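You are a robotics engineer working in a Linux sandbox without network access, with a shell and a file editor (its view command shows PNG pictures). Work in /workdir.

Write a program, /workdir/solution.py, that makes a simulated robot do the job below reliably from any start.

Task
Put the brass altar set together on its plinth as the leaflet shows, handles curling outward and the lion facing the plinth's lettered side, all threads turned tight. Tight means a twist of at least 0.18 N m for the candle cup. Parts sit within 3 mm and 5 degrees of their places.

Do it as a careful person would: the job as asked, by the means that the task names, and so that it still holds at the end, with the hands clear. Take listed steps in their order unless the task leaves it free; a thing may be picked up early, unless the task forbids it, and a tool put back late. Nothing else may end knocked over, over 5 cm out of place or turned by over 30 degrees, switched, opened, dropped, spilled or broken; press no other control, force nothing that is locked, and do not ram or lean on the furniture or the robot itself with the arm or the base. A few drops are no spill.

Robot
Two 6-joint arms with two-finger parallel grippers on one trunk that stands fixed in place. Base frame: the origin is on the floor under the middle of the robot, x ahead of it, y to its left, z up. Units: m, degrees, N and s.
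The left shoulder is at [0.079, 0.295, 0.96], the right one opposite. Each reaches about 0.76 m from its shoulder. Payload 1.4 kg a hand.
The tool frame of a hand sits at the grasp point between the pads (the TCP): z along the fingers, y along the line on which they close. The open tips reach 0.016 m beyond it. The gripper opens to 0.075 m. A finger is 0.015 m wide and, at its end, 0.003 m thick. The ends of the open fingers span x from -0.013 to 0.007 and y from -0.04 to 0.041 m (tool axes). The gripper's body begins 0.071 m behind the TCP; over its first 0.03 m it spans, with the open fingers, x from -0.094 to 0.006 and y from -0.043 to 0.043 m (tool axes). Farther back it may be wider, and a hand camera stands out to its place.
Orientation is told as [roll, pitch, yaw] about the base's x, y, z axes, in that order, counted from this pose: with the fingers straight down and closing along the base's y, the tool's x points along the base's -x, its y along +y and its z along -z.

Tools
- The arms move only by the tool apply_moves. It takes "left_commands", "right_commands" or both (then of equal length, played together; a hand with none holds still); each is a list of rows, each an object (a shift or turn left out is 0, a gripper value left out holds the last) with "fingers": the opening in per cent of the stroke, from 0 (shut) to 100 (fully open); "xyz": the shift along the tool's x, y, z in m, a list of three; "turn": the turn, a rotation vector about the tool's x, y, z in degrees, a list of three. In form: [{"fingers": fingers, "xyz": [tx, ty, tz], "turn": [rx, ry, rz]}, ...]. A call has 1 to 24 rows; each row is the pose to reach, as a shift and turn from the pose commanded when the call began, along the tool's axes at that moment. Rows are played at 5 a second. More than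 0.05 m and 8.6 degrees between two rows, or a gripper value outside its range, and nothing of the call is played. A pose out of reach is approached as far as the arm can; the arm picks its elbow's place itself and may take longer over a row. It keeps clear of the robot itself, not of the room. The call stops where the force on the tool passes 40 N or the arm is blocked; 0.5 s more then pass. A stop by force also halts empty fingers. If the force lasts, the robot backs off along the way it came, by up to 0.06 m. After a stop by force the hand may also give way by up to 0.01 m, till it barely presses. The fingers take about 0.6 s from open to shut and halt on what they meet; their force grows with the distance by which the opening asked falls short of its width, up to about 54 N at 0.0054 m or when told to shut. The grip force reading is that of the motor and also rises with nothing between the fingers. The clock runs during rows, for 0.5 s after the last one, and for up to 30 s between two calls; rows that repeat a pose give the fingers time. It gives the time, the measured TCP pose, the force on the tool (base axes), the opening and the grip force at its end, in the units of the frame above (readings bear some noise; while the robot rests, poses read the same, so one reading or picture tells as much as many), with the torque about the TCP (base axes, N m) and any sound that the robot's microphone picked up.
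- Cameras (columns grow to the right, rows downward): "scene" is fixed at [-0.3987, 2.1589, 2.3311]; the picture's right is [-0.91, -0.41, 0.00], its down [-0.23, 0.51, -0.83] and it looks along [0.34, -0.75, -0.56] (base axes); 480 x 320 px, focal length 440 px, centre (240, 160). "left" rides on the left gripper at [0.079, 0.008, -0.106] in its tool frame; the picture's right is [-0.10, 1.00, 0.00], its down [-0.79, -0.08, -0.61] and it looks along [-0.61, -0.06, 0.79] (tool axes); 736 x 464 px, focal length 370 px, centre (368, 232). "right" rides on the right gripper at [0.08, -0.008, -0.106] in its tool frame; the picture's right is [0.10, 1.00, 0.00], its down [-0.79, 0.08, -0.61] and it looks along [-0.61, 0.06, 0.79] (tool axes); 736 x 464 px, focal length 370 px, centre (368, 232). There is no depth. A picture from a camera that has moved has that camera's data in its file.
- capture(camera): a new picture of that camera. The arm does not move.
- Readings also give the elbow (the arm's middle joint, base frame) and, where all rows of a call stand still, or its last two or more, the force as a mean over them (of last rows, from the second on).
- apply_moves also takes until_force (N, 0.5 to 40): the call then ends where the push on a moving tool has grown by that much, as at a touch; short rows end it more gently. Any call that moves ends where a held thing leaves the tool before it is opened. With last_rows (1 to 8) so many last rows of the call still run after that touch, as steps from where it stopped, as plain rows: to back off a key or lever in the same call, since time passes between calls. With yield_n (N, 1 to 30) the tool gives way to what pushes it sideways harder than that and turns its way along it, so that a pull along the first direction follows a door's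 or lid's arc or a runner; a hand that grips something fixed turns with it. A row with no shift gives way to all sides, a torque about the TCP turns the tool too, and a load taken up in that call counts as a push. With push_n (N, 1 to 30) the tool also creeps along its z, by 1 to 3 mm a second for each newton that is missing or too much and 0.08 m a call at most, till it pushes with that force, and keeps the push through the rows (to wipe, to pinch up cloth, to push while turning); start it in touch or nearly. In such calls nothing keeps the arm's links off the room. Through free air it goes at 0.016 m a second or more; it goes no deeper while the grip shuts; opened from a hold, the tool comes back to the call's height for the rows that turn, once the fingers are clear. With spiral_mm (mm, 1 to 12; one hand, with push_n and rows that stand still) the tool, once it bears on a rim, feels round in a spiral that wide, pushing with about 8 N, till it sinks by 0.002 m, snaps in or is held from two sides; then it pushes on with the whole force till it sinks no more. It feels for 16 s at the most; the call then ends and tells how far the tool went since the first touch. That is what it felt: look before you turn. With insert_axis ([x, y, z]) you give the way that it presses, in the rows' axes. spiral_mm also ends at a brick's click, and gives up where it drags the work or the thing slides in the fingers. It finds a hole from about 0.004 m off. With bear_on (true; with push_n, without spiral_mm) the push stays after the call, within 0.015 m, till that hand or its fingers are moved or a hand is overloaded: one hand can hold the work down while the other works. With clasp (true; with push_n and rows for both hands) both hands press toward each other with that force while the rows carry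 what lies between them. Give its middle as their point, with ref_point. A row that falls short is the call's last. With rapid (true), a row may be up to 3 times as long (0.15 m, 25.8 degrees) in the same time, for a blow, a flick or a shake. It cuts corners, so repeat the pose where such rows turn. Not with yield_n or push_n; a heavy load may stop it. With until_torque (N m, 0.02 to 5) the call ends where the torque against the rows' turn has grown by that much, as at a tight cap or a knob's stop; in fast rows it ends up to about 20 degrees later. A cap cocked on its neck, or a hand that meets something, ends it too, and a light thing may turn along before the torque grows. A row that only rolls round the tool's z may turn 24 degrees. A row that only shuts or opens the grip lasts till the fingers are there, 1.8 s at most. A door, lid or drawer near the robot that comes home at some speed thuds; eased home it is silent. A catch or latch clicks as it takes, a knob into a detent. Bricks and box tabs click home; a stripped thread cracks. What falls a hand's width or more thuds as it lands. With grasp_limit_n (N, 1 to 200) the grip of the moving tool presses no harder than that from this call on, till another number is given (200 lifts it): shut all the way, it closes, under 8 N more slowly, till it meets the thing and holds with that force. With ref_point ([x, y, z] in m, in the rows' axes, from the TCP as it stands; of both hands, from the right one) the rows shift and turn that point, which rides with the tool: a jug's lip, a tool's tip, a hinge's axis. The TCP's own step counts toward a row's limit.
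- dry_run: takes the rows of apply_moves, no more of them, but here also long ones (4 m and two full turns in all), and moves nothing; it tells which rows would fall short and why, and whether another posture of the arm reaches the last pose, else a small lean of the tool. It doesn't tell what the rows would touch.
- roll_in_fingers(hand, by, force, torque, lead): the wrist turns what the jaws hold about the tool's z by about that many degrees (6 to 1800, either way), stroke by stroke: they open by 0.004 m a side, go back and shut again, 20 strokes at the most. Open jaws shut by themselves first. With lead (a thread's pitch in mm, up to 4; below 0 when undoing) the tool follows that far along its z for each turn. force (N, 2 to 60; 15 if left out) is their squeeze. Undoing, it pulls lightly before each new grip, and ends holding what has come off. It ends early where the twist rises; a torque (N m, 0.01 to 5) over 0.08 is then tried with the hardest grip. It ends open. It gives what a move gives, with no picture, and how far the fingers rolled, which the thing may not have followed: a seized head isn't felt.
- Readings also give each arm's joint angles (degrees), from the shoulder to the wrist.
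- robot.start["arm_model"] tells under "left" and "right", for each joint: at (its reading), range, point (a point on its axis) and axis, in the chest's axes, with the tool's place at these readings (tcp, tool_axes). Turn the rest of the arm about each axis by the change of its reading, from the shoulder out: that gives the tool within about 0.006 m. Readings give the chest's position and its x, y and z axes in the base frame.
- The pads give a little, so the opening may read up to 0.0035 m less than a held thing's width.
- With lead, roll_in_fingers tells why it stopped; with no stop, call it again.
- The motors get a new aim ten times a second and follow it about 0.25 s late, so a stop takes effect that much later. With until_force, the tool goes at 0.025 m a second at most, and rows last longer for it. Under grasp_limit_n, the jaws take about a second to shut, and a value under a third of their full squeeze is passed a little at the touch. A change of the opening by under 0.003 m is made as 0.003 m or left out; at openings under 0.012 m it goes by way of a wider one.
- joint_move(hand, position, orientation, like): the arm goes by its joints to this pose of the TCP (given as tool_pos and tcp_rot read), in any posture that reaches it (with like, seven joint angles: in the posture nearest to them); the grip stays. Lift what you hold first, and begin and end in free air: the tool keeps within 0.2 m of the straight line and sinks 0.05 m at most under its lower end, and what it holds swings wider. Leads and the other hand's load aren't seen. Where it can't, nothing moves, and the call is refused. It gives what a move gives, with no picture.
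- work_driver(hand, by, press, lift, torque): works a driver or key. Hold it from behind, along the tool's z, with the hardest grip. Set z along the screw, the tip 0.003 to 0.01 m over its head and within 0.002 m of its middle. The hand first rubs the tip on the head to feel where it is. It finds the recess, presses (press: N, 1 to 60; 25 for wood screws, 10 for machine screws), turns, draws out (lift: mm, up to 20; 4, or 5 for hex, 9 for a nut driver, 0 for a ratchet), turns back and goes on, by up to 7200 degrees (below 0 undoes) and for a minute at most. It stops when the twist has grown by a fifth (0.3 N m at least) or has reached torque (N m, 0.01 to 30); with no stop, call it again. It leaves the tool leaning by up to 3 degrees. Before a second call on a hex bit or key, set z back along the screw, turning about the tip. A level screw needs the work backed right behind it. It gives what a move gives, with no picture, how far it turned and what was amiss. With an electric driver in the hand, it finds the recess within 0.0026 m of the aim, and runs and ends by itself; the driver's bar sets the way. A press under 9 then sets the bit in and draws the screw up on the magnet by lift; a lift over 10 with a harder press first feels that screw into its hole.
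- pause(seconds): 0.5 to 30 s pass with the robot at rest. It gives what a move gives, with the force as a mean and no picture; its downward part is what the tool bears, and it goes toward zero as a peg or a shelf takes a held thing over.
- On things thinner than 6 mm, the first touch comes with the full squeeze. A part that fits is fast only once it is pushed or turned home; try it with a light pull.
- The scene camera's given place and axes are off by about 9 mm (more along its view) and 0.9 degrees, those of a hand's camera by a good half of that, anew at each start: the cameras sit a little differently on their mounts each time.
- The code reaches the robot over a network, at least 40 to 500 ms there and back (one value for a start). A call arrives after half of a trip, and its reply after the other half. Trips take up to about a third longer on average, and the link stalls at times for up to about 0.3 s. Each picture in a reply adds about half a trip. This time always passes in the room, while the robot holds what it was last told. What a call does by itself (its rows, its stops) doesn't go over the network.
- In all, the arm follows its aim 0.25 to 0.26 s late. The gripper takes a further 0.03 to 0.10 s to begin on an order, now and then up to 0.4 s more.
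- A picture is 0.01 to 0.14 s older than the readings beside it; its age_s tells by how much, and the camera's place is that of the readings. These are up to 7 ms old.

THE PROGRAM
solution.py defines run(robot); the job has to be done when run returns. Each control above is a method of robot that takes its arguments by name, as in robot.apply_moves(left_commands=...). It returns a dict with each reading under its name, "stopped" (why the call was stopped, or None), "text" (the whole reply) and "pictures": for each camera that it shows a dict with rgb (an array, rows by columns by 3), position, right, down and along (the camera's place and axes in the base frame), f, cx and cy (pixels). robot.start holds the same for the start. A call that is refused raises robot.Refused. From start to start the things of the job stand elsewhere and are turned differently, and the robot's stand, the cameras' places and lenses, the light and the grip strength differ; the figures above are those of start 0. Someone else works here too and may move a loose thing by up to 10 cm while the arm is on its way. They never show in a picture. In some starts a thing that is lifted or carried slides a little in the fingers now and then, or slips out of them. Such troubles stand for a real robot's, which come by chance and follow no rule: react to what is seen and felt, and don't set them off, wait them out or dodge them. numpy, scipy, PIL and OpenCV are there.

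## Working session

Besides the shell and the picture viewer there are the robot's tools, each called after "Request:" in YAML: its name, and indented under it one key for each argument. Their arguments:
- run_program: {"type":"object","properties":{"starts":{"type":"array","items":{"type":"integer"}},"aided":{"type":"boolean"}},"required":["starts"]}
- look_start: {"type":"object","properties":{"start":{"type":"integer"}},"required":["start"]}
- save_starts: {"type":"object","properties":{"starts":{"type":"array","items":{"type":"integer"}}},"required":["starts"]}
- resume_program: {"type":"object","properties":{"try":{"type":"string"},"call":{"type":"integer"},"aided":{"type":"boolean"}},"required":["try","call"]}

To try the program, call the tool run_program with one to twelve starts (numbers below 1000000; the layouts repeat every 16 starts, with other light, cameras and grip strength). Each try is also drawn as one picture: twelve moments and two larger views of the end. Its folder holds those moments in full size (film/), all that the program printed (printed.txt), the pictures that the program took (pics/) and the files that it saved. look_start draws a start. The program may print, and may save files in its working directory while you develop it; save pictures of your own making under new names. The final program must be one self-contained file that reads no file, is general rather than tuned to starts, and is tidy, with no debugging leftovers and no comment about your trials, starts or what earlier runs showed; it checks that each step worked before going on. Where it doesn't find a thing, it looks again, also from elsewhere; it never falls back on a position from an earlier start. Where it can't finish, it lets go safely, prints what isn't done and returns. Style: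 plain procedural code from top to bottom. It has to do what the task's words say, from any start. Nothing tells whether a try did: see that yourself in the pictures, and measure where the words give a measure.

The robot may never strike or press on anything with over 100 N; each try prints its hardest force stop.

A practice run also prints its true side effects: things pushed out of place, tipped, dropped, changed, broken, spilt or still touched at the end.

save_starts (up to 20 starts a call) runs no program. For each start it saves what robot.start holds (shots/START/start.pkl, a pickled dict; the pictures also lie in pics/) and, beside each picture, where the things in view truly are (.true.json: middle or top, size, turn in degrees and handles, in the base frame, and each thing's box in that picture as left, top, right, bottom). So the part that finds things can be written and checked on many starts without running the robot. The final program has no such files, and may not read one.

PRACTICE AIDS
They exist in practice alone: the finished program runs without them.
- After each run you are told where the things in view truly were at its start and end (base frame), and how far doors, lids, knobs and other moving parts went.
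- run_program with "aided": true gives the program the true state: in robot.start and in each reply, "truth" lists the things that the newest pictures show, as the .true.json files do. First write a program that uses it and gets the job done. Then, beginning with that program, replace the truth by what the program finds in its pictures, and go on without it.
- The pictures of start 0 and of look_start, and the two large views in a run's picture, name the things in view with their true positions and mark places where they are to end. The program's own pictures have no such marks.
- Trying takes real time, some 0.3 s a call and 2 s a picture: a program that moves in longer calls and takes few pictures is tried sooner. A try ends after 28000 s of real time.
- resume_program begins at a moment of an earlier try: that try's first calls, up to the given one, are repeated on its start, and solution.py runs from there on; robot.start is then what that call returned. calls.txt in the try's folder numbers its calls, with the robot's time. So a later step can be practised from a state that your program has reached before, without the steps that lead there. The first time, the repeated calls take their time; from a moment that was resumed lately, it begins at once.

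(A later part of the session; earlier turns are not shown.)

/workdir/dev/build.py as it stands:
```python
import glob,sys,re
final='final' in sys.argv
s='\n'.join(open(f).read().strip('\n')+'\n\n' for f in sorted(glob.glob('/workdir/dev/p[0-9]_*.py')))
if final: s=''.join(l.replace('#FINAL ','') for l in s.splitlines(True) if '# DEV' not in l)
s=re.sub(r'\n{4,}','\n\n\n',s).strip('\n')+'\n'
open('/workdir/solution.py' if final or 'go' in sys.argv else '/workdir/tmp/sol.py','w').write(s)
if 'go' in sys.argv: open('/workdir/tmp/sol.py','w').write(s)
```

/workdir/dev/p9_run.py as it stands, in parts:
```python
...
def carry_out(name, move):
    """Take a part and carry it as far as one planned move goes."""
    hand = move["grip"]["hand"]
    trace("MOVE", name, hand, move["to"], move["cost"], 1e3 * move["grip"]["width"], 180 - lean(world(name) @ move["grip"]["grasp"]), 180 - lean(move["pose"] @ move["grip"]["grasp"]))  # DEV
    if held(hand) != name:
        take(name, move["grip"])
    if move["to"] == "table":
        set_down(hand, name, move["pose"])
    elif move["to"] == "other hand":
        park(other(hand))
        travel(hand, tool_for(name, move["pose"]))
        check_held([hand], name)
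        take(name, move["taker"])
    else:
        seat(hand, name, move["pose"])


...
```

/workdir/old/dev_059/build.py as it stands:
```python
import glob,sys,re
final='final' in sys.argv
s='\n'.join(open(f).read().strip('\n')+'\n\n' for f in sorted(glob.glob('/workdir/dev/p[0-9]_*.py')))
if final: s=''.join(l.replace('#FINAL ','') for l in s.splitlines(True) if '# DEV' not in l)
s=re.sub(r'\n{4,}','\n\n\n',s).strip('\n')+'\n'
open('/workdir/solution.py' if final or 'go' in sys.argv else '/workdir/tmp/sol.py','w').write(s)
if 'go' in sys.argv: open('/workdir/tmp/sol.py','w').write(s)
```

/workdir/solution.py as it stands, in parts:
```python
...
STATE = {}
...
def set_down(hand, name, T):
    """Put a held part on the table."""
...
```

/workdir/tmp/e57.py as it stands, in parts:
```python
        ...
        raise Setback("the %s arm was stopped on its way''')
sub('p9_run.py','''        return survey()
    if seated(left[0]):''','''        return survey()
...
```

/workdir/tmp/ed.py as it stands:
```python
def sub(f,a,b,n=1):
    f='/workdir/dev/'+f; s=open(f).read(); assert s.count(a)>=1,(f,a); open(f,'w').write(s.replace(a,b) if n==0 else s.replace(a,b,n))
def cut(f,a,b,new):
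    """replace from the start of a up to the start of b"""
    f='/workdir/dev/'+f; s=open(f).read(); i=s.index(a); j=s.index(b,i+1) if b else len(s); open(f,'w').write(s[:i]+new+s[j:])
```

```bash
cd /workdir && cat dev/p7_plan.py
```

```text
# ---------------------------------------------------------------- grasps and plans

BACK_OFF = 0.055
REGRASP_COST, HANDOVER_COST = 1.0, 1.6
CUP_WIDTH, CUP_ROOM = 0.0295, 0.042
DRAW = 0.036


def about_axis(step=15, span=360):
    return turn("z", np.arange(0, span, step))


# For each kind of part, in mm: the point between the pads, frames whose y the fingers may close along, the width there
# (None for a bent stem), the places (x, z) on the pads that may take it, and a cost for grips that hold less well.
SIDEWAYS = turn("z", np.array([90, 270]))
GRIPS = {
    "censer": [((0, 0, 88), about_axis(), 57, [(0, 7)], 0),
               ((0, 0, 58), combine(about_axis(180), shift(0.052), about_axis(180)), 14.8, [(0, 10)], 1.2),
               ((0, 0, 10), combine(turn("z", LEG_HEADINGS), shift(0.032), about_axis(45)), 11.5, [(0, 8)], 1.4)],
    "ash cup": [((0, 0, 40), np.eye(4), 58, [(0, 12), (3.5, 14)], 0),
                ((0, 0, 18), np.eye(4), 45, [(0, 7)], 0.1)],
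    "handle": [((0.1, 0, 23), SIDEWAYS, None, [(0, 12), (4, 14)], 0.05),
               ((-2, 0, 36), SIDEWAYS, None, [(0, 12)], 0.1),
               ((-5, 0, 44), SIDEWAYS, None, [(0, 12)], 0.1),
               ((-6.3, 0, 52), SIDEWAYS, None, [(0, 12), (4, 14)], 0.05),
               ((-6, 0, 56), about_axis(180), 14, [(0, 8)], 0),
               ((-1, 0, 32), about_axis(180), 14, [(0, 8)], 0.05),
               ((8, 0, 78), about_axis(180), 15, [(0, 9)], 0.2)],
    "lid": [((0, -2, 53), SIDEWAYS, 20, [(0, 5)], 0),
            ((0, 0, 9.5), about_axis(), 58, [(2.5, 11.5)], 0.4)],
    "candlestick": [((0, 0, 83), about_axis(span=90), 15.6, [(0, 7)], 0),
                    ((0, 0, 102), about_axis(span=90), 24, [(0, 7)], 0.45),
                    ((0, 0, 57), about_axis(span=90), 25, [(0, 7)], 0.25)],
    "drip pan": [((0, 0, 10), np.eye(4), 23.8, [(0, 11), (3, 13)], 0),
                 ((0, 0, 6.5), np.eye(4), 72, [(0, 9)], 1.0)],
    "candle cup": [((0, 0, 25), np.eye(4), 29.5, [(0, 7), (2, 11)], 0),
                   ((0, 0, 18.5), turn("x", 90), 37, [(0, 8), (0, 18)], 0.6)],
}


def opening_for(width):
    return min(STROKE, width + (0.016 if width > 0.012 else 0.008))


def snug(kind, centre, tools):
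    """Tool poses on a bent stem, turned and shifted as the closing fingers align it, and their widths in mm."""
    T = centre @ turn("y", np.arange(-22, 23, 2))[:, None] @ tools
    x, y, z = np.moveaxis(apply(inverse(T), MODELS[kind]["p"]) / MM, -1, 0)
    back, front, inner = (np.interp(z, *np.array(FINGER)[:, [0, k]].T) for k in (1, 2, 3))
    plus, minus = (np.where((x > back) & (x < front) & (z < 16), k * y - inner, 0).max(-1) for k in (1, -1))
    best = (plus + minus).argmin(0), np.arange(len(tools))
    T, widths = T[best] @ shift(y=(plus - minus)[best] / 2 * MM), np.round((plus + minus)[best])
    return T[widths < 10.5], widths[widths < 10.5]


def grasps_of(kind):
    """Tool poses in a part's frame at which the hand clears it, with their widths and costs."""
    model, grasps = MODELS[kind], []
    if "grasps" in model:
        return model["grasps"]
    pitches = turn("y", np.arange(0, 181, 5 if kind in ("ash cup", "drip pan", "candle cup") else 10))
    for point, frames, nominal, spots, cost in GRIPS[kind]:
        for x, z in spots:
            centre = shift(*np.array(point) * MM)
            T = combine(frames, pitches, about_axis(180), shift(-x * MM, 0, -z * MM))
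            T, widths = (centre @ T, np.full(len(T), nominal)) if nominal else snug(kind, centre, T)
            for width in np.unique(widths):
                some, wide = T[widths == width], opening_for(width * MM)
                for opening, back, least in [(width * MM, 0, -1.6)] + [(wide, back, 0.8) for back in (0, 0.012, 0.03)]:
                    points, radii, extra = hand_spheres(opening)
                    room = model_distance(model, apply(some @ shift(z=-back), points).reshape(-1, 3))
                    some = some[(room.reshape(-1, len(radii)) - radii - 0.5 * extra * (least > 0)).min(1) > least * MM]
                extra = 0.04 * max(0, z - 10) + (0 if nominal else 0.08 * max(0, width - 7))
                grasps += [(grasp, width * MM, cost + extra) for grasp in some]
    model["grasps"] = [np.array(column) for column in zip(*grasps)]
    return model["grasps"]


def grasps_on(name):
    """The grasps of a part's kind, at an infinite cost where something that sits on it is in the way or may fall.

    The ash cup and the lid are as wide as what they sit on, and would take the squeeze."""
    tools, widths, costs = grasps_of(PARTS[name])
    points, radii, extra = hand_spheres(opening_for(widths.max()))
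    riders = set(with_riders(name)) - {name}
    room = room_from_things(apply(world(name) @ tools, points), radii + extra, riders, furniture=False)
    dearest = 0 if riders & {"ash cup", "lid"} else 1 if riders else np.inf
    return tools, widths, np.where((room.min(1) > 0) & (costs < dearest), costs, np.inf)


def lift_for(name):
    """How far a part is raised once it is gripped."""
    return max(0.025, seated(name) * (PLACES[name][2] + 0.015))


def stance_costs(hand, tools, widths, name, lift):
    """What it costs a hand to come to each of the tool poses from behind, and to leave it upward."""
    costs = np.full(len(tools), np.inf)
    index = np.nonzero(solve_joints(hand, tools)[1] > 3)[0]
    T = tools[index]
    q, margin = solve_joints(hand, np.stack([T, T @ shift(z=-0.02), T @ shift(z=-BACK_OFF), shift(z=lift) @ T], 1))
    for width in np.unique(widths[index]):
        chosen = np.nonzero((widths[index] == width) & (margin.min(1) > 3))[0]
        for k in np.array_split(chosen, len(chosen) // 300 + 1) if len(chosen) else []:
            room = clearance(hand, q[k].reshape(-1, 6), opening_for(width), None, [name], False).reshape(-1, 4).min(1)
            cost = 1.5 * np.exp((3 - margin[k].min(1)) / 5) + 1.5 * np.exp(-np.maximum(room, -0.002) / 0.0015)
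            costs[index[k]] = np.where(room > -0.0005, cost, np.inf)
    return costs


def station_costs(name, poses, grasps, lift):
    """The cost of holding a part at each pose, for each of its like turns, each hand and each grasp."""
    tools, widths, costs = grasps
    like = symmetries(PARTS[name])
    result = np.full((len(poses), len(like), 2, len(tools)), np.inf)
    T = like[:, None] @ tools
    lowest = apply(poses[0] @ T, [(0.085, 0, -0.118), (-0.044, 0, -0.15)])[..., 2].min(-1)
    usable = np.nonzero(lowest > table_height() + 0.018)
    T = (poses[:, None] @ T[usable]).reshape(-1, 4, 4)
    for side, hand in enumerate(SIDES):
        cost = stance_costs(hand, T, np.tile(widths[usable[1]], len(poses)), name, lift)
        result[:, usable[0], side, usable[1]] = cost.reshape(len(poses), -1) + costs[usable[1]]
    return result.reshape(len(poses), len(like), -1)


def free_spots(name, count=9):
    """Roomy places on the table, within easy reach, to put a part down on."""
    model = MODELS[PARTS[name]]
    radius = np.linalg.norm((model["hull"] - model["centre"])[:, :None if lean(world(name)) > 30 else 2], axis=1).max()
    spots = np.c_[CELLS[::4, ::4].reshape(-1, 2), np.full(CELLS[::4, ::4, 0].size, table_height())]
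    spots = spots[(inside_table(spots) > radius + 0.025) & (np.abs(spots[:, 1]) < 0.52)]
    skins = np.vstack([apply(world(body), FRAMES[body]["model"]["skin"][::2]) for body in obstacles(name)])
    room = cKDTree(skins[:, :2]).query(spots[:, :2])[0] - radius
    reach = np.array([np.linalg.norm(spots[:, :2] - shoulder(hand)[:2, 3], axis=1) for hand in SIDES])
    worth = np.minimum(room, 0.05) - 0.35 * np.abs(reach.min(0) - 0.4) - 0.08 * reach.max(0)
    chosen = []
    for k in np.argsort(-worth):
        if len(chosen) < count and room[k] > 0.012 and all(np.linalg.norm(spots[k] - spot) > 0.08 for spot in chosen):
            chosen.append(spots[k])
    return chosen


def nearest_rest(name):
    like, up = symmetries(PARTS[name])[:, :3, :3], world(name)[2, :3]
    return max(MODELS[PARTS[name]]["rests"], key=lambda rest: (like @ rest[2, :3] @ up).max())


def with_regrasps(ends, table):
    """Least costs between each grip and the ends by way of putting the part down and taking it anew, and where."""
    costs = ends
    for _ in range(3):
        through = table + REGRASP_COST + (table + costs).min(1, keepdims=True)
        costs = np.minimum(ends, through.min(0))
    return through.min(0), through.argmin(0)


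def meeting(name, grips):
    """A pose in the air at which the left and the right hand can both hold a part by these (grasp, width)."""
    a, b = grips[0][0][:3, 2], grips[1][0][:3, 2]
    y = unit(b - a)
    x = unit(np.cross(y, grips[0][0][:3, :2] @ [1, 0.37]))
    middle = pose(np.array([x, y, np.cross(x, y)]).T, (grips[0][0] + grips[1][0])[:3, 3] / 2)
    places = shift(*np.meshgrid([0.34, 0.42, 0.5], [-0.15, 0, 0.12], table_height() + np.array([0.14, 0.21, 0.28])))
    places, slants = places.reshape(-1, 4, 4), np.arange(-50, 51, 25)
    poses = combine(places[inside_table(places[:, :3, 3]) > 0.03], turn("z", slants), turn("x", slants),
                    turn("y", np.arange(0, 360, 20)), inverse(middle))
    costs = 2 * (apply(poses, middle[None, :3, 3])[:, 0, 2] - table_height())
    for hand, (grasp, _) in zip(SIDES, grips):
        margin = solve_joints(hand, poses @ grasp)[1]
        poses, costs = poses[margin > 6], (costs + 0.3 * ramp(margin, 30, 6))[margin > 6]
    poses, costs = poses[np.argsort(costs)[:150]], np.sort(costs)[:150]
    for hand, (grasp, width) in zip(SIDES, grips):
        k = np.isfinite(costs)
        costs[k] += stance_costs(hand, poses[k] @ grasp, np.full(k.sum(), width), name, 0.01)
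    for k in np.argsort(costs)[:6]:
        arms = [arm_spheres(hand, solve_joints(hand, poses[k] @ grasp)[0][None], opening_for(width))
                for hand, (grasp, width) in zip(SIDES, grips)]
        room = room_from_things(apply(poses[k], coarse_skin(PARTS[name])), 0.0, obstacles(name)).min()
        if costs[k] < 2 and room > 0.025 and room_between_arms(*arms[0], *arms[1]).min() > 0:
            return poses[k]
    return None


def best_handover(name, grasps, before, after, bound):
    """The cheapest way to pass a part between the hands: giver's grip, taker's grip and grasp, and the part's pose."""
    tools, widths, _ = grasps
    count, like = len(tools), symmetries(PARTS[name])[::1 + FOLDS[PARTS[name]] // 12]
    total = before[:, None] + after + HANDOVER_COST
    total[:count, :count] = total[count:, count:] = np.inf
    givers, takers = np.nonzero(total < bound)
    tried = 0
    for k in np.argsort(total[givers, takers])[:6000]:
        giver, taker = givers[k] % count, takers[k] % count
        turned = like @ tools[taker]
        turned = turned[turned[:, :3, 2] @ tools[giver][:3, 2] < 0.3]
        if not len(turned):
            continue
        (mine, r, e), (theirs, s, f) = (hand_spheres(opening_for(widths[n])) for n in (giver, taker))
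        apart = np.linalg.norm(apply(turned, theirs)[:, :, None] - apply(tools[giver], mine), axis=3)
        room = (apart - (r + e) - (s + f)[:, None]).min((1, 2))
        if room.max() > 0.004:
            grips = [(tools[giver], widths[giver]), (turned[room.argmax()], widths[taker])]
            T, tried = meeting(name, grips if givers[k] < count else grips[::-1]), tried + 1
            if T is not None:
                return givers[k], takers[k], grips[1][0], T
            if tried > 60:
                break
    return None


def goal_of(name):
    return world(PLACES[name][0]) @ PLACES[name][1]


def taking_costs(name):
    """The cost of each grip on a part as it lies; grips that have failed cost more."""
    costs = station_costs(name, world(name)[None], grasps_on(name), lift_for(name))[0]
    tools = grasps_of(PARTS[name])[0]
    for failed, hand, grasp in STATE["failures"]:
        near = (np.abs(tools - grasp)[:, :3, 3].max(1) < 0.012) & (np.abs(tools - grasp)[:, :3, :3].max((1, 2)) < 0.4)
        costs = costs + 0.6 * (failed == name) * np.concatenate([near & (side == hand) for side in SIDES])
    return costs


def plan(name, start=None):
    """The first move of the cheapest way to bring a part to its place: who takes it how, and where to.

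    With start, the costs of taking it, the first move only sets it down at a better spot."""
    kind, holder, like, aside = PARTS[name], FRAMES[name]["parent"], symmetries(PARTS[name]), start is not None
    grasps = grasps_on(name)
    if holder in SIDES:
        extra = (inverse(FRAMES[name]["rel"]), ARMS[holder]["width"], 0.0)
        grasps = [np.concatenate([column, [value]]) for column, value in zip(grasps, extra)]
        start = np.full((1, 2 * len(grasps[0])), np.inf)
        start[0, len(grasps[0]) * (1 + (holder == "right")) - 1] = 0
    elif not aside:
        start = taking_costs(name)
    count = len(grasps[0])
    narrow = (grasps[0], grasps[1] - 0.003 * (grasps[1] < 0.012), grasps[2])
    goal = station_costs(name, goal_of(name)[None], narrow, PLACES[name][2] + 0.015)[0]
    goal = goal + np.tile(0.3 * np.abs(lean(grasps[0]) - 145) / 45, 2)
    ends, handover, through = goal.min(0), None, np.full(2 * count, np.inf)
    if aside or (start.min(0) + ends).min() > REGRASP_COST + 0.4:
        rests = [rest for rest in MODELS[kind]["rests"]
                 if lean(rest) < 1 and kind != "handle" or rest is nearest_rest(name) and with_riders(name) == [name]]
        poses = [combine(shift(*np.transpose(free_spots(name))), headings(kind, rest, 20)) for rest in rests]
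        stations = np.concatenate([station_costs(name, some, grasps, 0.025) for some in poses])
        poses, table = np.concatenate(poses), stations.min(1)
        through, spot = with_regrasps(ends, table)
        before, after = np.minimum(start.min(0), with_regrasps(start.min(0), table)[0]), np.minimum(ends, through)
        handover = best_handover(name, grasps, before, after, (start.min(0) + (through if aside else after)).min())
        if handover:
            ends = np.where(np.arange(2 * count) == handover[0], HANDOVER_COST + after[handover[1]], np.inf)
            through, spot = with_regrasps(ends, table)
    ends = ends + (np.inf if aside else 0)
    total = start.min(0) + np.minimum(ends, through)
    n = total.argmin()
    turned = like[start[:, n].argmin()]
    move = dict(cost=total[n], grip=grip_of(grasps, n, turned))
    if through[n] < ends[n]:
        return dict(move, to="table", pose=poses[spot[n]] @ like[stations[spot[n], :, n].argmin()] @ inverse(turned))
    if handover:
        taker = dict(grip_of(grasps, handover[1], turned), grasp=turned @ handover[2])
        return dict(move, to="other hand", pose=handover[3] @ inverse(turned), taker=taker)
    return dict(move, to="place", pose=goal_of(name) @ like[goal[:, n].argmin()] @ inverse(turned))


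def grip_of(grasps, n, turned):
    side, k = divmod(n, len(grasps[0]))
    return dict(hand=list(SIDES)[side], grasp=turned @ grasps[0][k], width=grasps[1][k], listed=grasps[0][k])


def past_front(name):
    """Whether a part lies farther back than the plinth's lettered side, where the set can stand in the way."""
    return apply(inverse(world("plinth")), world(name)[:3, 3])[1] > -0.06


def neighbours(name):
    """The parts on the table, on the plinth or on a part itself that may keep the hands from it, the nearest first."""
    reach = {"table": 0.13, "plinth": 0.3 * past_front(name), name: 0.3 * (name in ("censer", "ash cup"))}
    apart = {part: gap(world(part), world(name))[0] for part in known() if part != name}
    return [part for part in sorted(apart, key=apart.get) if apart[part] < reach.get(FRAMES[part]["parent"], 0)]


def can_take(name, T):
    return np.isfinite(station_costs(name, T[None], grasps_on(name), 0.025).min())


def without(absent, function, *arguments):
    """What a function would give, were a part and all that sits on it not there."""
    frames = snapshot()
    for part in with_riders(absent):
        del FRAMES[part]
    result = function(*arguments)
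    roll_back(frames)
    return result


def plan_ahead(name, earlier):
    """A move that fetches a part which the earlier parts, once in place, would leave hard to take; or None.

    Its cost is infinite where the part can be taken neither now nor then."""
    now, frames = taking_costs(name), snapshot()
    for part in earlier:
        put(part, goal_of(part), PLACES[part][0])
    later = taking_costs(name).min()
    FRAMES.update({"former " + part: frames[part] for part in earlier})
    move = plan(name, now) if later > min(now.min() + 0.7, 1.2) else None
    for part in earlier:
        del FRAMES["former " + part]
    roll_back(frames)
    if not np.isfinite(min(now.min(), later)):
        return dict(cost=np.inf)
    return move if move and np.isfinite(move["cost"]) else None


def pressing_poses(hand, name, azimuth):
    """Poses at which shut fingers, pointing toward an azimuth, rest on the far side of a part; and their costs."""
    model, W, (points, radii, _) = MODELS[PARTS[name]], world(name), hand_spheres(0)
    tilt, roll, past = (x.ravel() for x in np.meshgrid(np.arange(25, 76, 5), np.arange(-105, 106, 15), [12, 18, 24]))
    tools = shift(*apply(W, model["centre"])) @ turn("z", azimuth) @ shift(x=past * MM) @ leaning(0, tilt, roll)
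    tools = tools @ shift(z=-0.016)
    near = solve_joints(hand, shift(z=0.02) @ tools)[1] > 3
    tools, costs = tools[near], (0.02 * tilt - 0.04 * past)[near]
    for _ in range(45):
        gaps = model_distance(model, apply(inverse(W) @ tools, points).reshape(-1, 3)).reshape(-1, len(radii)) - radii
        tools[gaps.min(1) < 0, 2, 3] += MM
    touching = (gaps.min(1) < 1.5 * MM) & (points[gaps.argmin(1), 2] > -0.02)
    return tools[touching], costs[touching]


def drawing_stroke(name):
    """A hand, its pose with shut fingers on top of a low part, and the shift that draws it to a handier place."""
    model, W, best = MODELS[PARTS[name]], world(name), (np.inf, None, None, None)
    centre, rolls = apply(W, model["centre"]), FOLDS[PARTS[name]] > 4 and abs(W[2, 2]) < 0.5
    for hand in SIDES if apply(W, model["hull"])[:, 2].max() < table_height() + 0.07 else ():
        for azimuth in heading(centre - shoulder(hand)[:3, 3]) + np.arange(-90, 91, 15):
            tools, costs = pressing_poses(hand, name, azimuth)
            pull = apply(turn("z", azimuth), [-DRAW, 0, 0])
            stations = np.array([shift(z=0.02), shift(z=-0.005), shift(*pull - 0.005 * UP)])
            q, margin = solve_joints(hand, stations @ tools[:, None])
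            good = margin.min(1) > 2
            good[good] = clearance(hand, q[good].reshape(-1, 6), 0, None, [name], False).reshape(-1, 3).min(1) > 0
            there = shift(*pull) @ W
            skin = apply(there, model["skin"])
            free = room_from_things(skin, 0.0, obstacles(name), False).min() > 0.003 and inside_table(skin).min() > 0.02
            if free and good.any():
                k = np.nonzero(good)[0][costs[good].argmin()]
                cost = costs[k] + min(station_costs(name, there[None], grasps_of(PARTS[name]), 0.025).min(), 2) \
                    + 30 * min(np.linalg.norm((there - shoulder(side))[:2, 3]) for side in SIDES) \
                    + 2 * rolls * abs(np.sin(2 * np.radians(azimuth - heading(W[:, 2]))))
                best = min(best, (cost, hand, tools[k], pull), key=lambda stroke: stroke[0])
    return best[1:]


def seated(name):
    return name in FRAMES and FRAMES[name]["parent"] == PLACES[name][0]


def pair_off():
    """Of two like loose parts, the one farther along the plinth's x goes to the place on that side."""
    for first in [name for name in PARTS if name.endswith("1")]:
        second = first[:-1] + "2"
        if all(name in FRAMES and FRAMES[name]["parent"] == "table" for name in (first, second)):
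            if (inverse(world("plinth")) @ (world(first) - world(second)))[0, 3] < 0:
                FRAMES[first], FRAMES[second] = FRAMES[second], FRAMES[first]


def best_stroke(name):
    """The best clockwise stroke round a cup: the hand, its first pose from the cup's foot, the stroke's angle, and
    the angle at which the hand comes and goes."""
    best, foot = (-np.inf, None, None, None, None), shift(*goal_of(name)[:3, 3])
    for hand in SIDES:
        azimuths = heading((foot - shoulder(hand))[:3, 3]) + np.arange(128, -129, -4)
        for tilt in range(0, 81, 10):
            tools = shift(z=0.0275) @ leaning(azimuths, tilt) @ shift(z=-0.007)
            q, margin = solve_joints(hand, foot @ tools)
            free = (margin > 7) & (clearance(hand, q, opening_for(CUP_ROOM), None, [name], False) > 0.002)
            costs = stance_costs(hand, foot @ tools, np.full(len(tools), CUP_ROOM), name, 0.0)
            failed = sum((part, side) == (name, hand) and abs(lean(grasp) - lean(tools[0])) < 1
                         for part, side, grasp in STATE["failures"])
            for first, last in np.nonzero(np.diff(np.r_[0, free, 0]))[0].reshape(-1, 2):
                entry = np.argmin(costs[first:last] + 0.001 * np.arange(last - first))
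                worth = min(4 * (last - first), 190) - 0.5 * tilt - 30 * costs[first + entry] - 25 * failed
                if last - first > 4:
                    best = max(best, (worth, hand, tools[first], 4 * (last - first - 1), 4 * entry), key=lambda s: s[0])
    return best[1:]


def watching_pose(hand, target, tools):
    """Where a hand's camera sees a target point well, across the other hand's view and clear of its tool poses."""
    worker, lens = other(hand), FRAMES[hand + " camera"]["rel"][:3, 3]
    there, sizes = arm_spheres(worker, solve_joints(worker, tools)[0], STROKE, carried(worker))
    turns = leaning(*np.meshgrid(np.arange(0, 360, 15), np.arange(0, 91, 15), np.arange(-90, 91, 30)))
    poses = combine(shift(*target), turns, pose(p=-lens - np.outer([0.21, 0.25, 0.3, 0.36], [-0.36, 0, 0.93])))
    q, margin = solve_joints(hand, poses)
    poses, q = poses[margin > 10], q[margin > 10]
    rays = apply(poses, lens[None])[:, 0] - target
    costs = 1.2 * (unit(rays) @ unit(apply(tools[0], FRAMES[worker + " camera"]["rel"][:3, 3]) - target)) ** 2
    costs += 4 * np.linalg.norm(rays, axis=1) + 1.5 * np.maximum(0.45 - unit(rays)[:, 2], 0)
    sight = target + unit(rays)[:, None] * np.arange(0.04, 0.2, 0.01)[:, None]
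    room = np.minimum(room_from_things(sight, 0.0, obstacles(*PLINTH), False),
                      room_between(sight, 0.0, there[0], sizes))
    costs, tried = costs + 1.2 * ramp(room.min(1), 0.02, -0.005), 0
    for k in np.argsort(costs)[:400]:
        points, radii = arm_spheres(hand, q[k][None], ARMS[hand]["opening"])
        if room_between_arms(points, radii, there, sizes).min() > 0.02 \
                and clearance(hand, q[k][None], ARMS[hand]["opening"], mind_other=False)[0] > 0.02:
            trace("  watch", costs[k], np.linalg.norm(rays[k]), unit(rays[k]), room[k].min())  # DEV
            tried += 1
            if find_path(hand, poses[k]) is not None:
                return poses[k]
            if tried > 5:
                break
    return None
```

```bash
cd /workdir && cat dev/devtools.py && cat dev/p0_dev.py && cat tmp/t60.py && ls runs | tail -14 && cat runs/059_start93/printed.txt && cat runs/059_start95/printed.txt && cat runs/059_start104/printed.txt
```

```text
"""dev-only helpers"""
import pickle, time, os, sys
import numpy as np, cv2
cv2.setNumThreads(1)
np.set_printoptions(precision=2,suppress=True,linewidth=200)
LOG=dict(f=None,t0=time.time(),n=0,t=0,echo=False)
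def trace(*a):
    a=[('%.2f'%x if isinstance(x,(float,np.floating)) else x) for x in a]
    if LOG['echo']: return print('[%.1f]'%(time.time()-LOG['t0']),*a)
    if LOG['f'] is None: LOG['f']=open('trace.txt','w')
    print('[%d %.0f %.0f]'%(LOG['n'],LOG['t'],time.time()-LOG['t0']),*a,file=LOG['f'],flush=True)
class Spy:
    def __init__(s,robot): s.r=robot; s.start=robot.start; s.Refused=robot.Refused
    def __getattr__(s,k):
        def f(**kw):
            LOG['n']+=1; r=getattr(s.r,k)(**kw); LOG['t']=r.get('time',LOG['t']); LOG['last']=r
            if k!='capture' and 'left_ft_force' in r:
                if 'c' not in LOG: LOG['c']=open('calls.log','w')
                h='right' if 'right_commands' in kw or kw.get('hand')=='right' else 'left'
                print(LOG['n'],h,len(kw.get(h+'_commands',[])),*[r[h+x] for x in('_ft_force','_ft_torque','_joint angles','_opening')],(r['stopped'] or '')[:60],file=LOG['c'],flush=True)
            return r
        return f
def snap(views,focus,G):
    """overlay pictures, upright"""
    if LOG['echo']: return
    os.makedirs('snaps',exist_ok=True); c0=time.process_time()
    for k,v in enumerate(G['each'](views)):
        im=v['rgb'][:,:,::-1].copy()
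        for n in G['known']()+G['PLINTH']:
            l=G['outline'](v,n,4)
            if l:
                for u,o in zip(l['u'],l['outer']): cv2.circle(im,tuple(np.int32(u*16)),12,(255,255,0) if o else (255,0,255),-1,cv2.LINE_AA,4)
        im=im[::-1,::-1].copy(); cv2.putText(im,'%d %s'%(LOG['n'],focus),(5,455),0,0.7,(0,0,255),2)
        cv2.imwrite('snaps/%04d%s.jpg'%(LOG['n'],'abcdefghijklmnop'[k]),im)
def checkpoint(tag,G):
    if LOG['echo']: return
    os.makedirs('ck',exist_ok=True)
    F={n:{k:x for k,x in f.items() if k!='model'} for n,f in G['FRAMES'].items()}
    S={k:x for k,x in G['STATE'].items() if k not in('robot','reply')}
    pickle.dump((F,G['ARMS'],S,LOG['n']),open('ck/%04d.pkl'%LOG['n'],'wb')); trace('CK',tag)
def load_ck(path,G):
    F,A,S,n,*rest=pickle.load(open(path,'rb')); G['FRAMES'].clear()
    for k,f in F.items(): G['FRAMES'][k]=dict(f,model=G['MODELS'].get(f['kind']))
    G['ARMS'].update(A); G['STATE'].update(dict(balks=0,cleared=[],last_seen={},random=np.random.default_rng(0)),**S); LOG['n']=n; return rest
def resumed(robot,G):
    if not robot.start['time']>0.5: return False
    load_ck(open('/workdir/tmp/resume.txt').read().strip(),G); G['STATE']['robot']=robot; G['take_readings'](robot.start); [a.pop('aimed',None) for a in G['ARMS'].values()]; return True
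def dump(views,focus,wide,G):
    if LOG['echo']: return
    os.makedirs('obs',exist_ok=True)
    F={n:{k:x for k,x in f.items() if k!='model'} for n,f in G['FRAMES'].items()}
    S={k:x for k,x in G['STATE'].items() if k not in('robot','reply')}
    pickle.dump((F,G['ARMS'],S,LOG['n'],[(cv2.imencode('.png',v['rgb'])[1],v['hand'],v['readings']) for v in views],focus,wide),open('obs/%04d.pkl'%LOG['n'],'wb'))
def experiment(G):
    if not os.path.exists('/workdir/tmp/exp_on'): return False
    exec(open('/workdir/tmp/exp.py').read(),G); return True
import os; os.environ['OPENBLAS_NUM_THREADS']='1'  # DEV
import sys, traceback; sys.path.insert(0,'/workdir/dev')  # DEV
from devtools import trace, Spy, snap, checkpoint, resumed, dump, experiment  # DEV
import sys; sys.path.insert(0,'tmp')
from mc import *
devtools.load_ck('runs/051_start77/ck/0490.pkl',vars(S)); stage(STATE['readings']); STATE['failures']=[]; STATE.setdefault('set_down',[])
n='drip pan 1'; m=plan(n); print(m['to'],m['cost'])
STATE['failures']+=[(n,m['grip']['hand'],m['grip']['listed'])]*2
def hook(x,m):
    if x!=n: raise Done()
    if 'excuse' in vars(S): S.excuse(x)
HOOK[0]=hook; flow(6); print(' '.join(LOG))
057_start91
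058_start91
059_start100
059_start101
059_start102
059_start103
059_start104
059_start92
059_start93
059_start94
059_start95
059_start96
059_start97
059_start98
Setback: the drip pan 1 is not quite where it was
Setback: the drip pan 1 is not where it should be
Setback: the right arm was stopped: stopped in row 4 (right hand): the held thing left the tool; the commanded pose is now the measured one
The altar set is put together.
Setback: the lid does not go into its place
Setback: the lid does not go into its place
The altar set is put together.
Setback: the handle 2 cannot be brought to its place from where it seems to be
The altar set is put together.
```

```bash
cd /workdir && python3 - <<'E'
import sys; sys.path.insert(0,'tmp')
from ed import *
sub('p9_run.py','''    if move["to"] == "table":
        set_down(hand, name, move["pose"])
''','''    if move["to"] == "table":
        STATE.setdefault("dev_downs", []).append(name)  # DEV
        if STATE["dev_downs"].count(name) > 4: sys.exit(0)  # DEV
        set_down(hand, name, move["pose"])
''')
E
python3 dev/build.py go && grep -n "dev_downs" solution.py
```

```text
2336:        STATE.setdefault("dev_downs", []).append(name)  # DEV
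2337:        if STATE["dev_downs"].count(name) > 4: sys.exit(0)  # DEV
```

Request:
run_program:
  starts: [93,95]

```text
start 93: the program ran to its end; ended at 1789 s after 917 calls; force stops 0; side effects: none; picture: runs/060_start93/film.png
truly, at the start (base frame, m): wooden plinth middle [0.554, 0.119, 0.757], turned -89.0 degrees; brass censer middle [0.596, 0.453, 0.788], turned 121.0 degrees; copper ash cup middle [0.433, 0.343, 0.763], turned -165.0 degrees; lion lid middle [0.676, 0.198, 0.771], turned 71.0 degrees; curled handle middle [0.362, 0.104, 0.747], turned -172.0 degrees; brass candlestick middle [0.68, -0.048, 0.806], turned 113.0 degrees; drip pan middle [0.414, -0.156, 0.748], turned 58.0 degrees; curled handle middle [0.572, -0.116, 0.747], turned -103.0 degrees; brass candlestick middle [0.568, -0.203, 0.806], turned -76.0 degrees; drip pan middle [0.484, -0.322, 0.748], turned 72.0 degrees; candle cup middle [0.424, 0.036, 0.755], turned -20.0 degrees; candle cup middle [0.398, 0.25, 0.755], turned -124.0 degrees
truly, at the end (base frame, m): wooden plinth middle [0.554, 0.119, 0.757], turned -89.0 degrees; brass censer middle [0.555, 0.119, 0.815], turned -88.0 degrees; copper ash cup middle [0.555, 0.119, 0.853], turned 127.0 degrees; lion lid middle [0.555, 0.118, 0.899], turned -88.0 degrees; curled handle middle [0.553, 0.174, 0.86], turned 93.0 degrees; brass candlestick middle [0.552, 0.249, 0.832], turned 89.0 degrees; drip pan middle [0.553, 0.249, 0.879], turned 105.0 degrees; curled handle middle [0.556, 0.065, 0.86], turned -89.0 degrees; brass candlestick middle [0.557, -0.011, 0.832], turned 0.0 degrees; drip pan middle [0.556, -0.012, 0.879], turned 65.0 degrees; candle cup middle [0.557, -0.011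, 0.905], turned -152.0 degrees; candle cup middle [0.552, 0.249, 0.905], turned 147.0 degrees
Setback: the right arm was stopped on its way: stopped in row 7 (right hand): the held thing left the tool; the commanded pose is now the measured one
The altar set is put together.

start 95: the program ran to its end; ended at 1989 s after 908 calls; force stops 0; side effects: none; picture: runs/060_start95/film.png
truly, at the start (base frame, m): wooden plinth middle [0.499, 0.133, 0.757], turned -90.0 degrees; copper ash cup middle [0.359, 0.339, 0.763], turned 4.0 degrees; lion lid middle [0.53, 0.493, 0.771], turned 65.0 degrees; curled handle middle [0.468, -0.093, 0.747], turned 64.0 degrees; brass candlestick middle [0.536, -0.212, 0.806], turned 149.0 degrees; drip pan middle [0.396, -0.194, 0.748], turned 18.0 degrees; curled handle middle [0.609, 0.164, 0.747], turned 0.0 degrees; brass candlestick middle [0.495, -0.316, 0.806], turned 14.0 degrees; drip pan middle [0.353, 0.016, 0.748], turned 112.0 degrees; candle cup middle [0.602, 0.035, 0.755], turned 99.0 degrees; candle cup middle [0.381, -0.088, 0.755], turned 77.0 degrees
truly, at the end (base frame, m): wooden plinth middle [0.499, 0.133, 0.757], turned -89.0 degrees; brass censer middle [0.499, 0.133, 0.815], turned -90.0 degrees; copper ash cup middle [0.499, 0.133, 0.853], turned 19.0 degrees; lion lid middle [0.5, 0.132, 0.899], turned -91.0 degrees; curled handle middle [0.499, 0.079, 0.86], turned -90.0 degrees; brass candlestick middle [0.497, 0.263, 0.832], turned 179.0 degrees; drip pan middle [0.501, 0.003, 0.879], turned -31.0 degrees; curled handle middle [0.498, 0.19, 0.86], turned 90.0 degrees; brass candlestick middle [0.5, 0.003, 0.832], turned -91.0 degrees; drip pan middle [0.498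, 0.264, 0.879], turned -143.0 degrees; candle cup middle [0.497, 0.263, 0.905], turned 124.0 degrees; candle cup middle [0.5, 0.003, 0.905], turned 142.0 degrees
The altar set is put together.
```

```bash
cd /workdir && cp old/final_059.py solution.py && grep -E "MOVE|SETB|SCREW " runs/060_start93/trace.txt | cut -c1-170; echo; grep -E "MOVE|SETB|SCREW |seated\?" runs/060_start95/trace.txt | cut -c1-170
```

```text
[28 38 119] MOVE lid left table 1.63 20.00 49.78 50.00
[60 110 223] MOVE censer left table 1.04 57.00 49.46 50.00
[95 158 312] MOVE censer left place 0.03 57.00 40.00 40.00
[134 212 423] MOVE ash cup left place 0.18 58.00 34.93 34.99
[185 285 564] MOVE handle 1 right other hand 2.56 8.00 29.81 42.43
[216 335 661] MOVE handle 1 left place 0.39 15.00 43.24 70.06
[245 378 766] MOVE handle 2 left table 3.26 8.00 1.27 1.19
[280 430 856] MOVE handle 2 left place 1.63 9.00 10.08 80.14
[325 496 1008] MOVE lid right place 0.62 20.00 60.00 59.79
[364 558 1141] MOVE candlestick 1 right place 0.53 25.00 39.99 40.00
[422 647 1345] MOVE candlestick 2 right place 1.27 24.00 79.75 79.99
[464 726 1490] MOVE drip pan 1 right place 0.31 23.80 40.43 40.24
[479 756 1528] SETBACK the right arm was stopped on its way: stopped in row 7 (right hand): the held thing left the tool; the commanded pose is now the measured one
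[512 796 1609] MOVE drip pan 1 right place 0.31 23.80 40.00 39.95
[557 878 1760] MOVE drip pan 2 left place 0.28 23.80 34.94 35.02
[604 947 1901] MOVE candle cup 1 right place 0.28 29.50 39.39 39.72
[644 1016 2045] SCREW right 136 80.00 36
[753 1346 2768] MOVE candle cup 2 left place 0.29 29.50 19.58 59.94
[791 1407 2916] SCREW left 140 40.00 32

[125 232 467] MOVE candle cup 2 left table 1.44 29.50 37.38 35.92
[160 314 597] MOVE censer left place 0.10 57.00 50.00 49.90
[190 364 703] seated? [-0.19 -0.38  0.13] 0.43
[195 370 716] MOVE handle 2 left table 5.26 8.00 10.20 10.26
[228 423 807] MOVE ash cup left place 0.19 58.00 35.00 34.83
[267 480 925] seated? [-0.23  0.35 -0.3 ] 0.17
[272 487 946] MOVE handle 1 right other hand 2.14 8.00 20.17 30.88
[306 548 1067] MOVE handle 1 left place 0.24 14.00 80.59 29.98
[334 595 1194] seated? [-0.35 -0.43  1.42] 0.70
[339 602 1217] MOVE handle 2 left place 2.21 10.00 19.75 70.08
[377 667 1346] seated? [ 0.13 -0.03  1.55] 1.09
[382 673 1364] MOVE lid left place 1.11 58.00 30.20 30.11
[419 748 1503] seated? [-0.43 -0.48  4.61] 1.11
[441 786 1600] seated? [-0.63  0.4   4.12] 1.36
[446 793 1627] MOVE candlestick 1 right place 0.29 15.60 50.00 49.87
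[480 863 1777] seated? [ 0.55 -0.34  0.72] 0.35
[484 869 1792] MOVE candlestick 2 left place 0.73 25.00 60.12 59.87
[521 946 1938] seated? [ 0.66 -0.26  0.74] 0.46
[526 953 1962] MOVE drip pan 1 right place 0.27 23.80 35.00 34.93
[563 1022 2078] seated? [ 0.38 -0.74  0.85] 0.78
[568 1030 2092] MOVE drip pan 2 left place 0.27 23.80 35.24 34.88
[608 1095 2219] seated? [-0.22  0.8   0.21] 0.28
[613 1102 2237] MOVE candle cup 1 right place 0.27 29.50 39.17 39.86
[645 1160 2352] seated? [ 0.98 -0.04  0.34] 0.64
[650 1168 2375] SCREW right 136 50.00 16
[752 1521 3180] MOVE candle cup 2 left place 0.22 29.50 29.46 50.01
[783 1575 3316] seated? [ 0.29  0.08 -0.09] 0.46
[788 1582 3342] SCREW left 184 20.00 80
```

```bash
cd /workdir && cat tmp/mc.py && ls runs/060_start93/ck runs/060_start95/ck
```

```text
# offline Monte Carlo of the planning logic. mc.py base S... | mc.py run KIND SEED REPS S...
import os; os.environ['OPENBLAS_NUM_THREADS']='1'
import sys,pickle,time,importlib.util,types,copy
sys.path.insert(0,'/workdir/dev')
import numpy as np, devtools
spec=importlib.util.spec_from_file_location('S',os.environ.get('SOL','/workdir/tmp/sol.py')); S=importlib.util.module_from_spec(spec); spec.loader.exec_module(S)
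globals().update({k:v for k,v in vars(S).items() if not k.startswith('__')})
devtools.LOG['echo']=True; S.trace=lambda *a:None
build_models(); LOG=[]; rng=np.random.default_rng(0)
def state(): return copy.deepcopy(({n:{k:x for k,x in f.items() if k!='model'} for n,f in FRAMES.items()},ARMS,{k:x for k,x in STATE.items() if k not in('robot','reply')}))
def load(st):
    F,A,X=copy.deepcopy(st); FRAMES.clear()
    for k,f in F.items(): FRAMES[k]=dict(f,model=MODELS.get(f['kind']))
    ARMS.update(A); STATE.update({'cleared':[],**X}); stage(STATE['readings'])
def short(n): return n.replace('candlestick ','st').replace('candle cup ','cup').replace('drip pan ','pan').replace('handle ','h')
HOOK=[None]
class Done(Exception): pass
def carry(n,m):
    if HOOK[0]: HOOK[0](n,m)
    g=m['grip']; LOG.append('%s:%s%.1f>%s'%(short(n),g['hand'][0].upper(),m['cost'],m['to'][0]))
    if m['to']=='place':
        put(n,goal_of(n)@shift(z=height_at_rest(n)),PLACES[n][0])
    elif m['to']=='table': put(n,m['pose'],'table')
    else:
        k=m['taker']; put(n,world(k['hand'])@inverse(k['grasp']),k['hand']); ARMS[k['hand']].update(width=k['width'],opening=k['width'])
def draw(n,h,T,pull):
    LOG.append('DRAW '+short(n)); put(n,shift(*pull*rng.uniform(0.4,0.9))@world(n),'table')
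def screw(n):
    if best_stroke(n)[0] is None: raise Setback('no stroke')
    STATE['tight'].add(n)
def surv(): raise Setback('survey')
S.carry_out,S.draw_nearer,S.screw_tight,S.survey=carry,draw,screw,surv
S.holds=lambda h:True
def flow(steps=40):
    for _ in range(steps):
        if not unfinished(): return True
        try: S.next_step()
        except Done: return True
        except Setback as e: LOG.append('FAIL '+str(e)[:40]); return False
    LOG.append('FAIL steps'); return False
CK={0:'048_start64',1:'048_start65',2:'048_start66',3:'048_start67',4:'047_start52',5:'047_start53',6:'047_start54',7:'047_start55',8:'048_start56',9:'048_start57',10:'048_start58',11:'048_start75',12:'048_start60',13:'048_start61',14:'048_start62',15:'048_start63'}
def first(s):
    import glob
    devtools.load_ck(sorted(glob.glob('/workdir/runs/%s/ck/*.pkl'%CK[s]))[0],vars(S)); stage(STATE['readings'])
def free(n,T):
    k=PARTS[n]; return overlap_depth(k,T,obstacles(n))<-0.002 and inside_table(apply(T,MODELS[k]['skin'])).min()>0.003
TAG=os.environ.get('TAG','a')
if __name__=='__main__' and sys.argv[1]=='base':
    for s in map(int,sys.argv[2:]):
        first(s); LOG.clear(); sts=[]; t0=time.time()
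        HOOK[0]=lambda n,m: FRAMES[n]['parent']=='table' and sts.append((n,state(),m))
        ok=flow(); print(s,ok,round(time.time()-t0),' '.join(LOG),flush=True)
        pickle.dump(sts,open('/workdir/tmp/mc_%s_%d.pkl'%(TAG,s),'wb'))
if __name__=='__main__' and sys.argv[1]=='run':
    kind,seed,reps=sys.argv[2],int(sys.argv[3]),int(sys.argv[4]); tot=bad=0
    for s in map(int,sys.argv[5:]):
        for i,(n,st,m) in enumerate(pickle.load(open('/workdir/tmp/mc_%s_%d.pkl'%(TAG,s),'rb'))):
            for r in range(reps):
                load(st); rng=np.random.default_rng([seed,s,i,r]); k=PARTS[n]; c=apply(world(n),MODELS[k]['centre']); W=world(n)
                for _ in range(300):
                    if kind=='shove': T=shift(*apply(turn('z',rng.uniform(0,360)),[rng.uniform(0.05,0.1),0,0]))@W
                    else:
                        goal=m['pose'][:3,3]; p=c[:2]+rng.uniform(0,1)**2*(goal-c)[:2]+rng.normal(0,0.06 if k=='candle cup' else 0.025,2)
                        rests=MODELS[k]['rests']; rest=nearest_rest(n) if rng.uniform()<0.5 else rests[rng.integers(len(rests))]
                        T=shift(*p,table_height())@turn('z',rng.uniform(0,360))@rest
                    if free(n,T): break
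                else: continue
                put(n,T,'table'); tot+=1
                if taking_costs(n).min()<0.8 and (kind=='shove' or lean(T)<1 and k!='handle'): continue
                LOG.clear(); t0=time.time(); c=apply(T,MODELS[k]['centre']); st1=state()
                def hook(x,m):
                    if x==n: LOG.append('%s %.1f'%(m['to'],m['cost'])); raise Done()
                HOOK[0]=hook; ok=flow(14); bad+=not ok
                if not ok: pickle.dump((n,st1),open('/workdir/tmp/bad/%s_%s_%d_%d_%d_%d.pkl'%(TAG,kind,seed,s,i,r),'wb'))
                if not ok or len(LOG)>1: print('ok ' if ok else 'BAD',s,i,r,short(n),'lean %.0f'%lean(T),c[:2].round(2),(1e3*apply(inverse(world('plinth')),c)[:2]).round(0),round(time.time()-t0),'s',' '.join(LOG),flush=True)
        print('layout',s,'bad',bad,'of',tot,flush=True)
runs/060_start93/ck:
0028.pkl
0060.pkl
0095.pkl
0134.pkl
0185.pkl
0215.pkl
0245.pkl
0280.pkl
0325.pkl
0364.pkl
0422.pkl
0464.pkl
0479.pkl
0512.pkl
0557.pkl
0604.pkl
0644.pkl
0753.pkl
0791.pkl

runs/060_start95/ck:
0028.pkl
0077.pkl
0125.pkl
0160.pkl
0195.pkl
0228.pkl
0272.pkl
0305.pkl
0339.pkl
0382.pkl
0446.pkl
0484.pkl
0526.pkl
0568.pkl
0613.pkl
0650.pkl
0752.pkl
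0788.pkl
```

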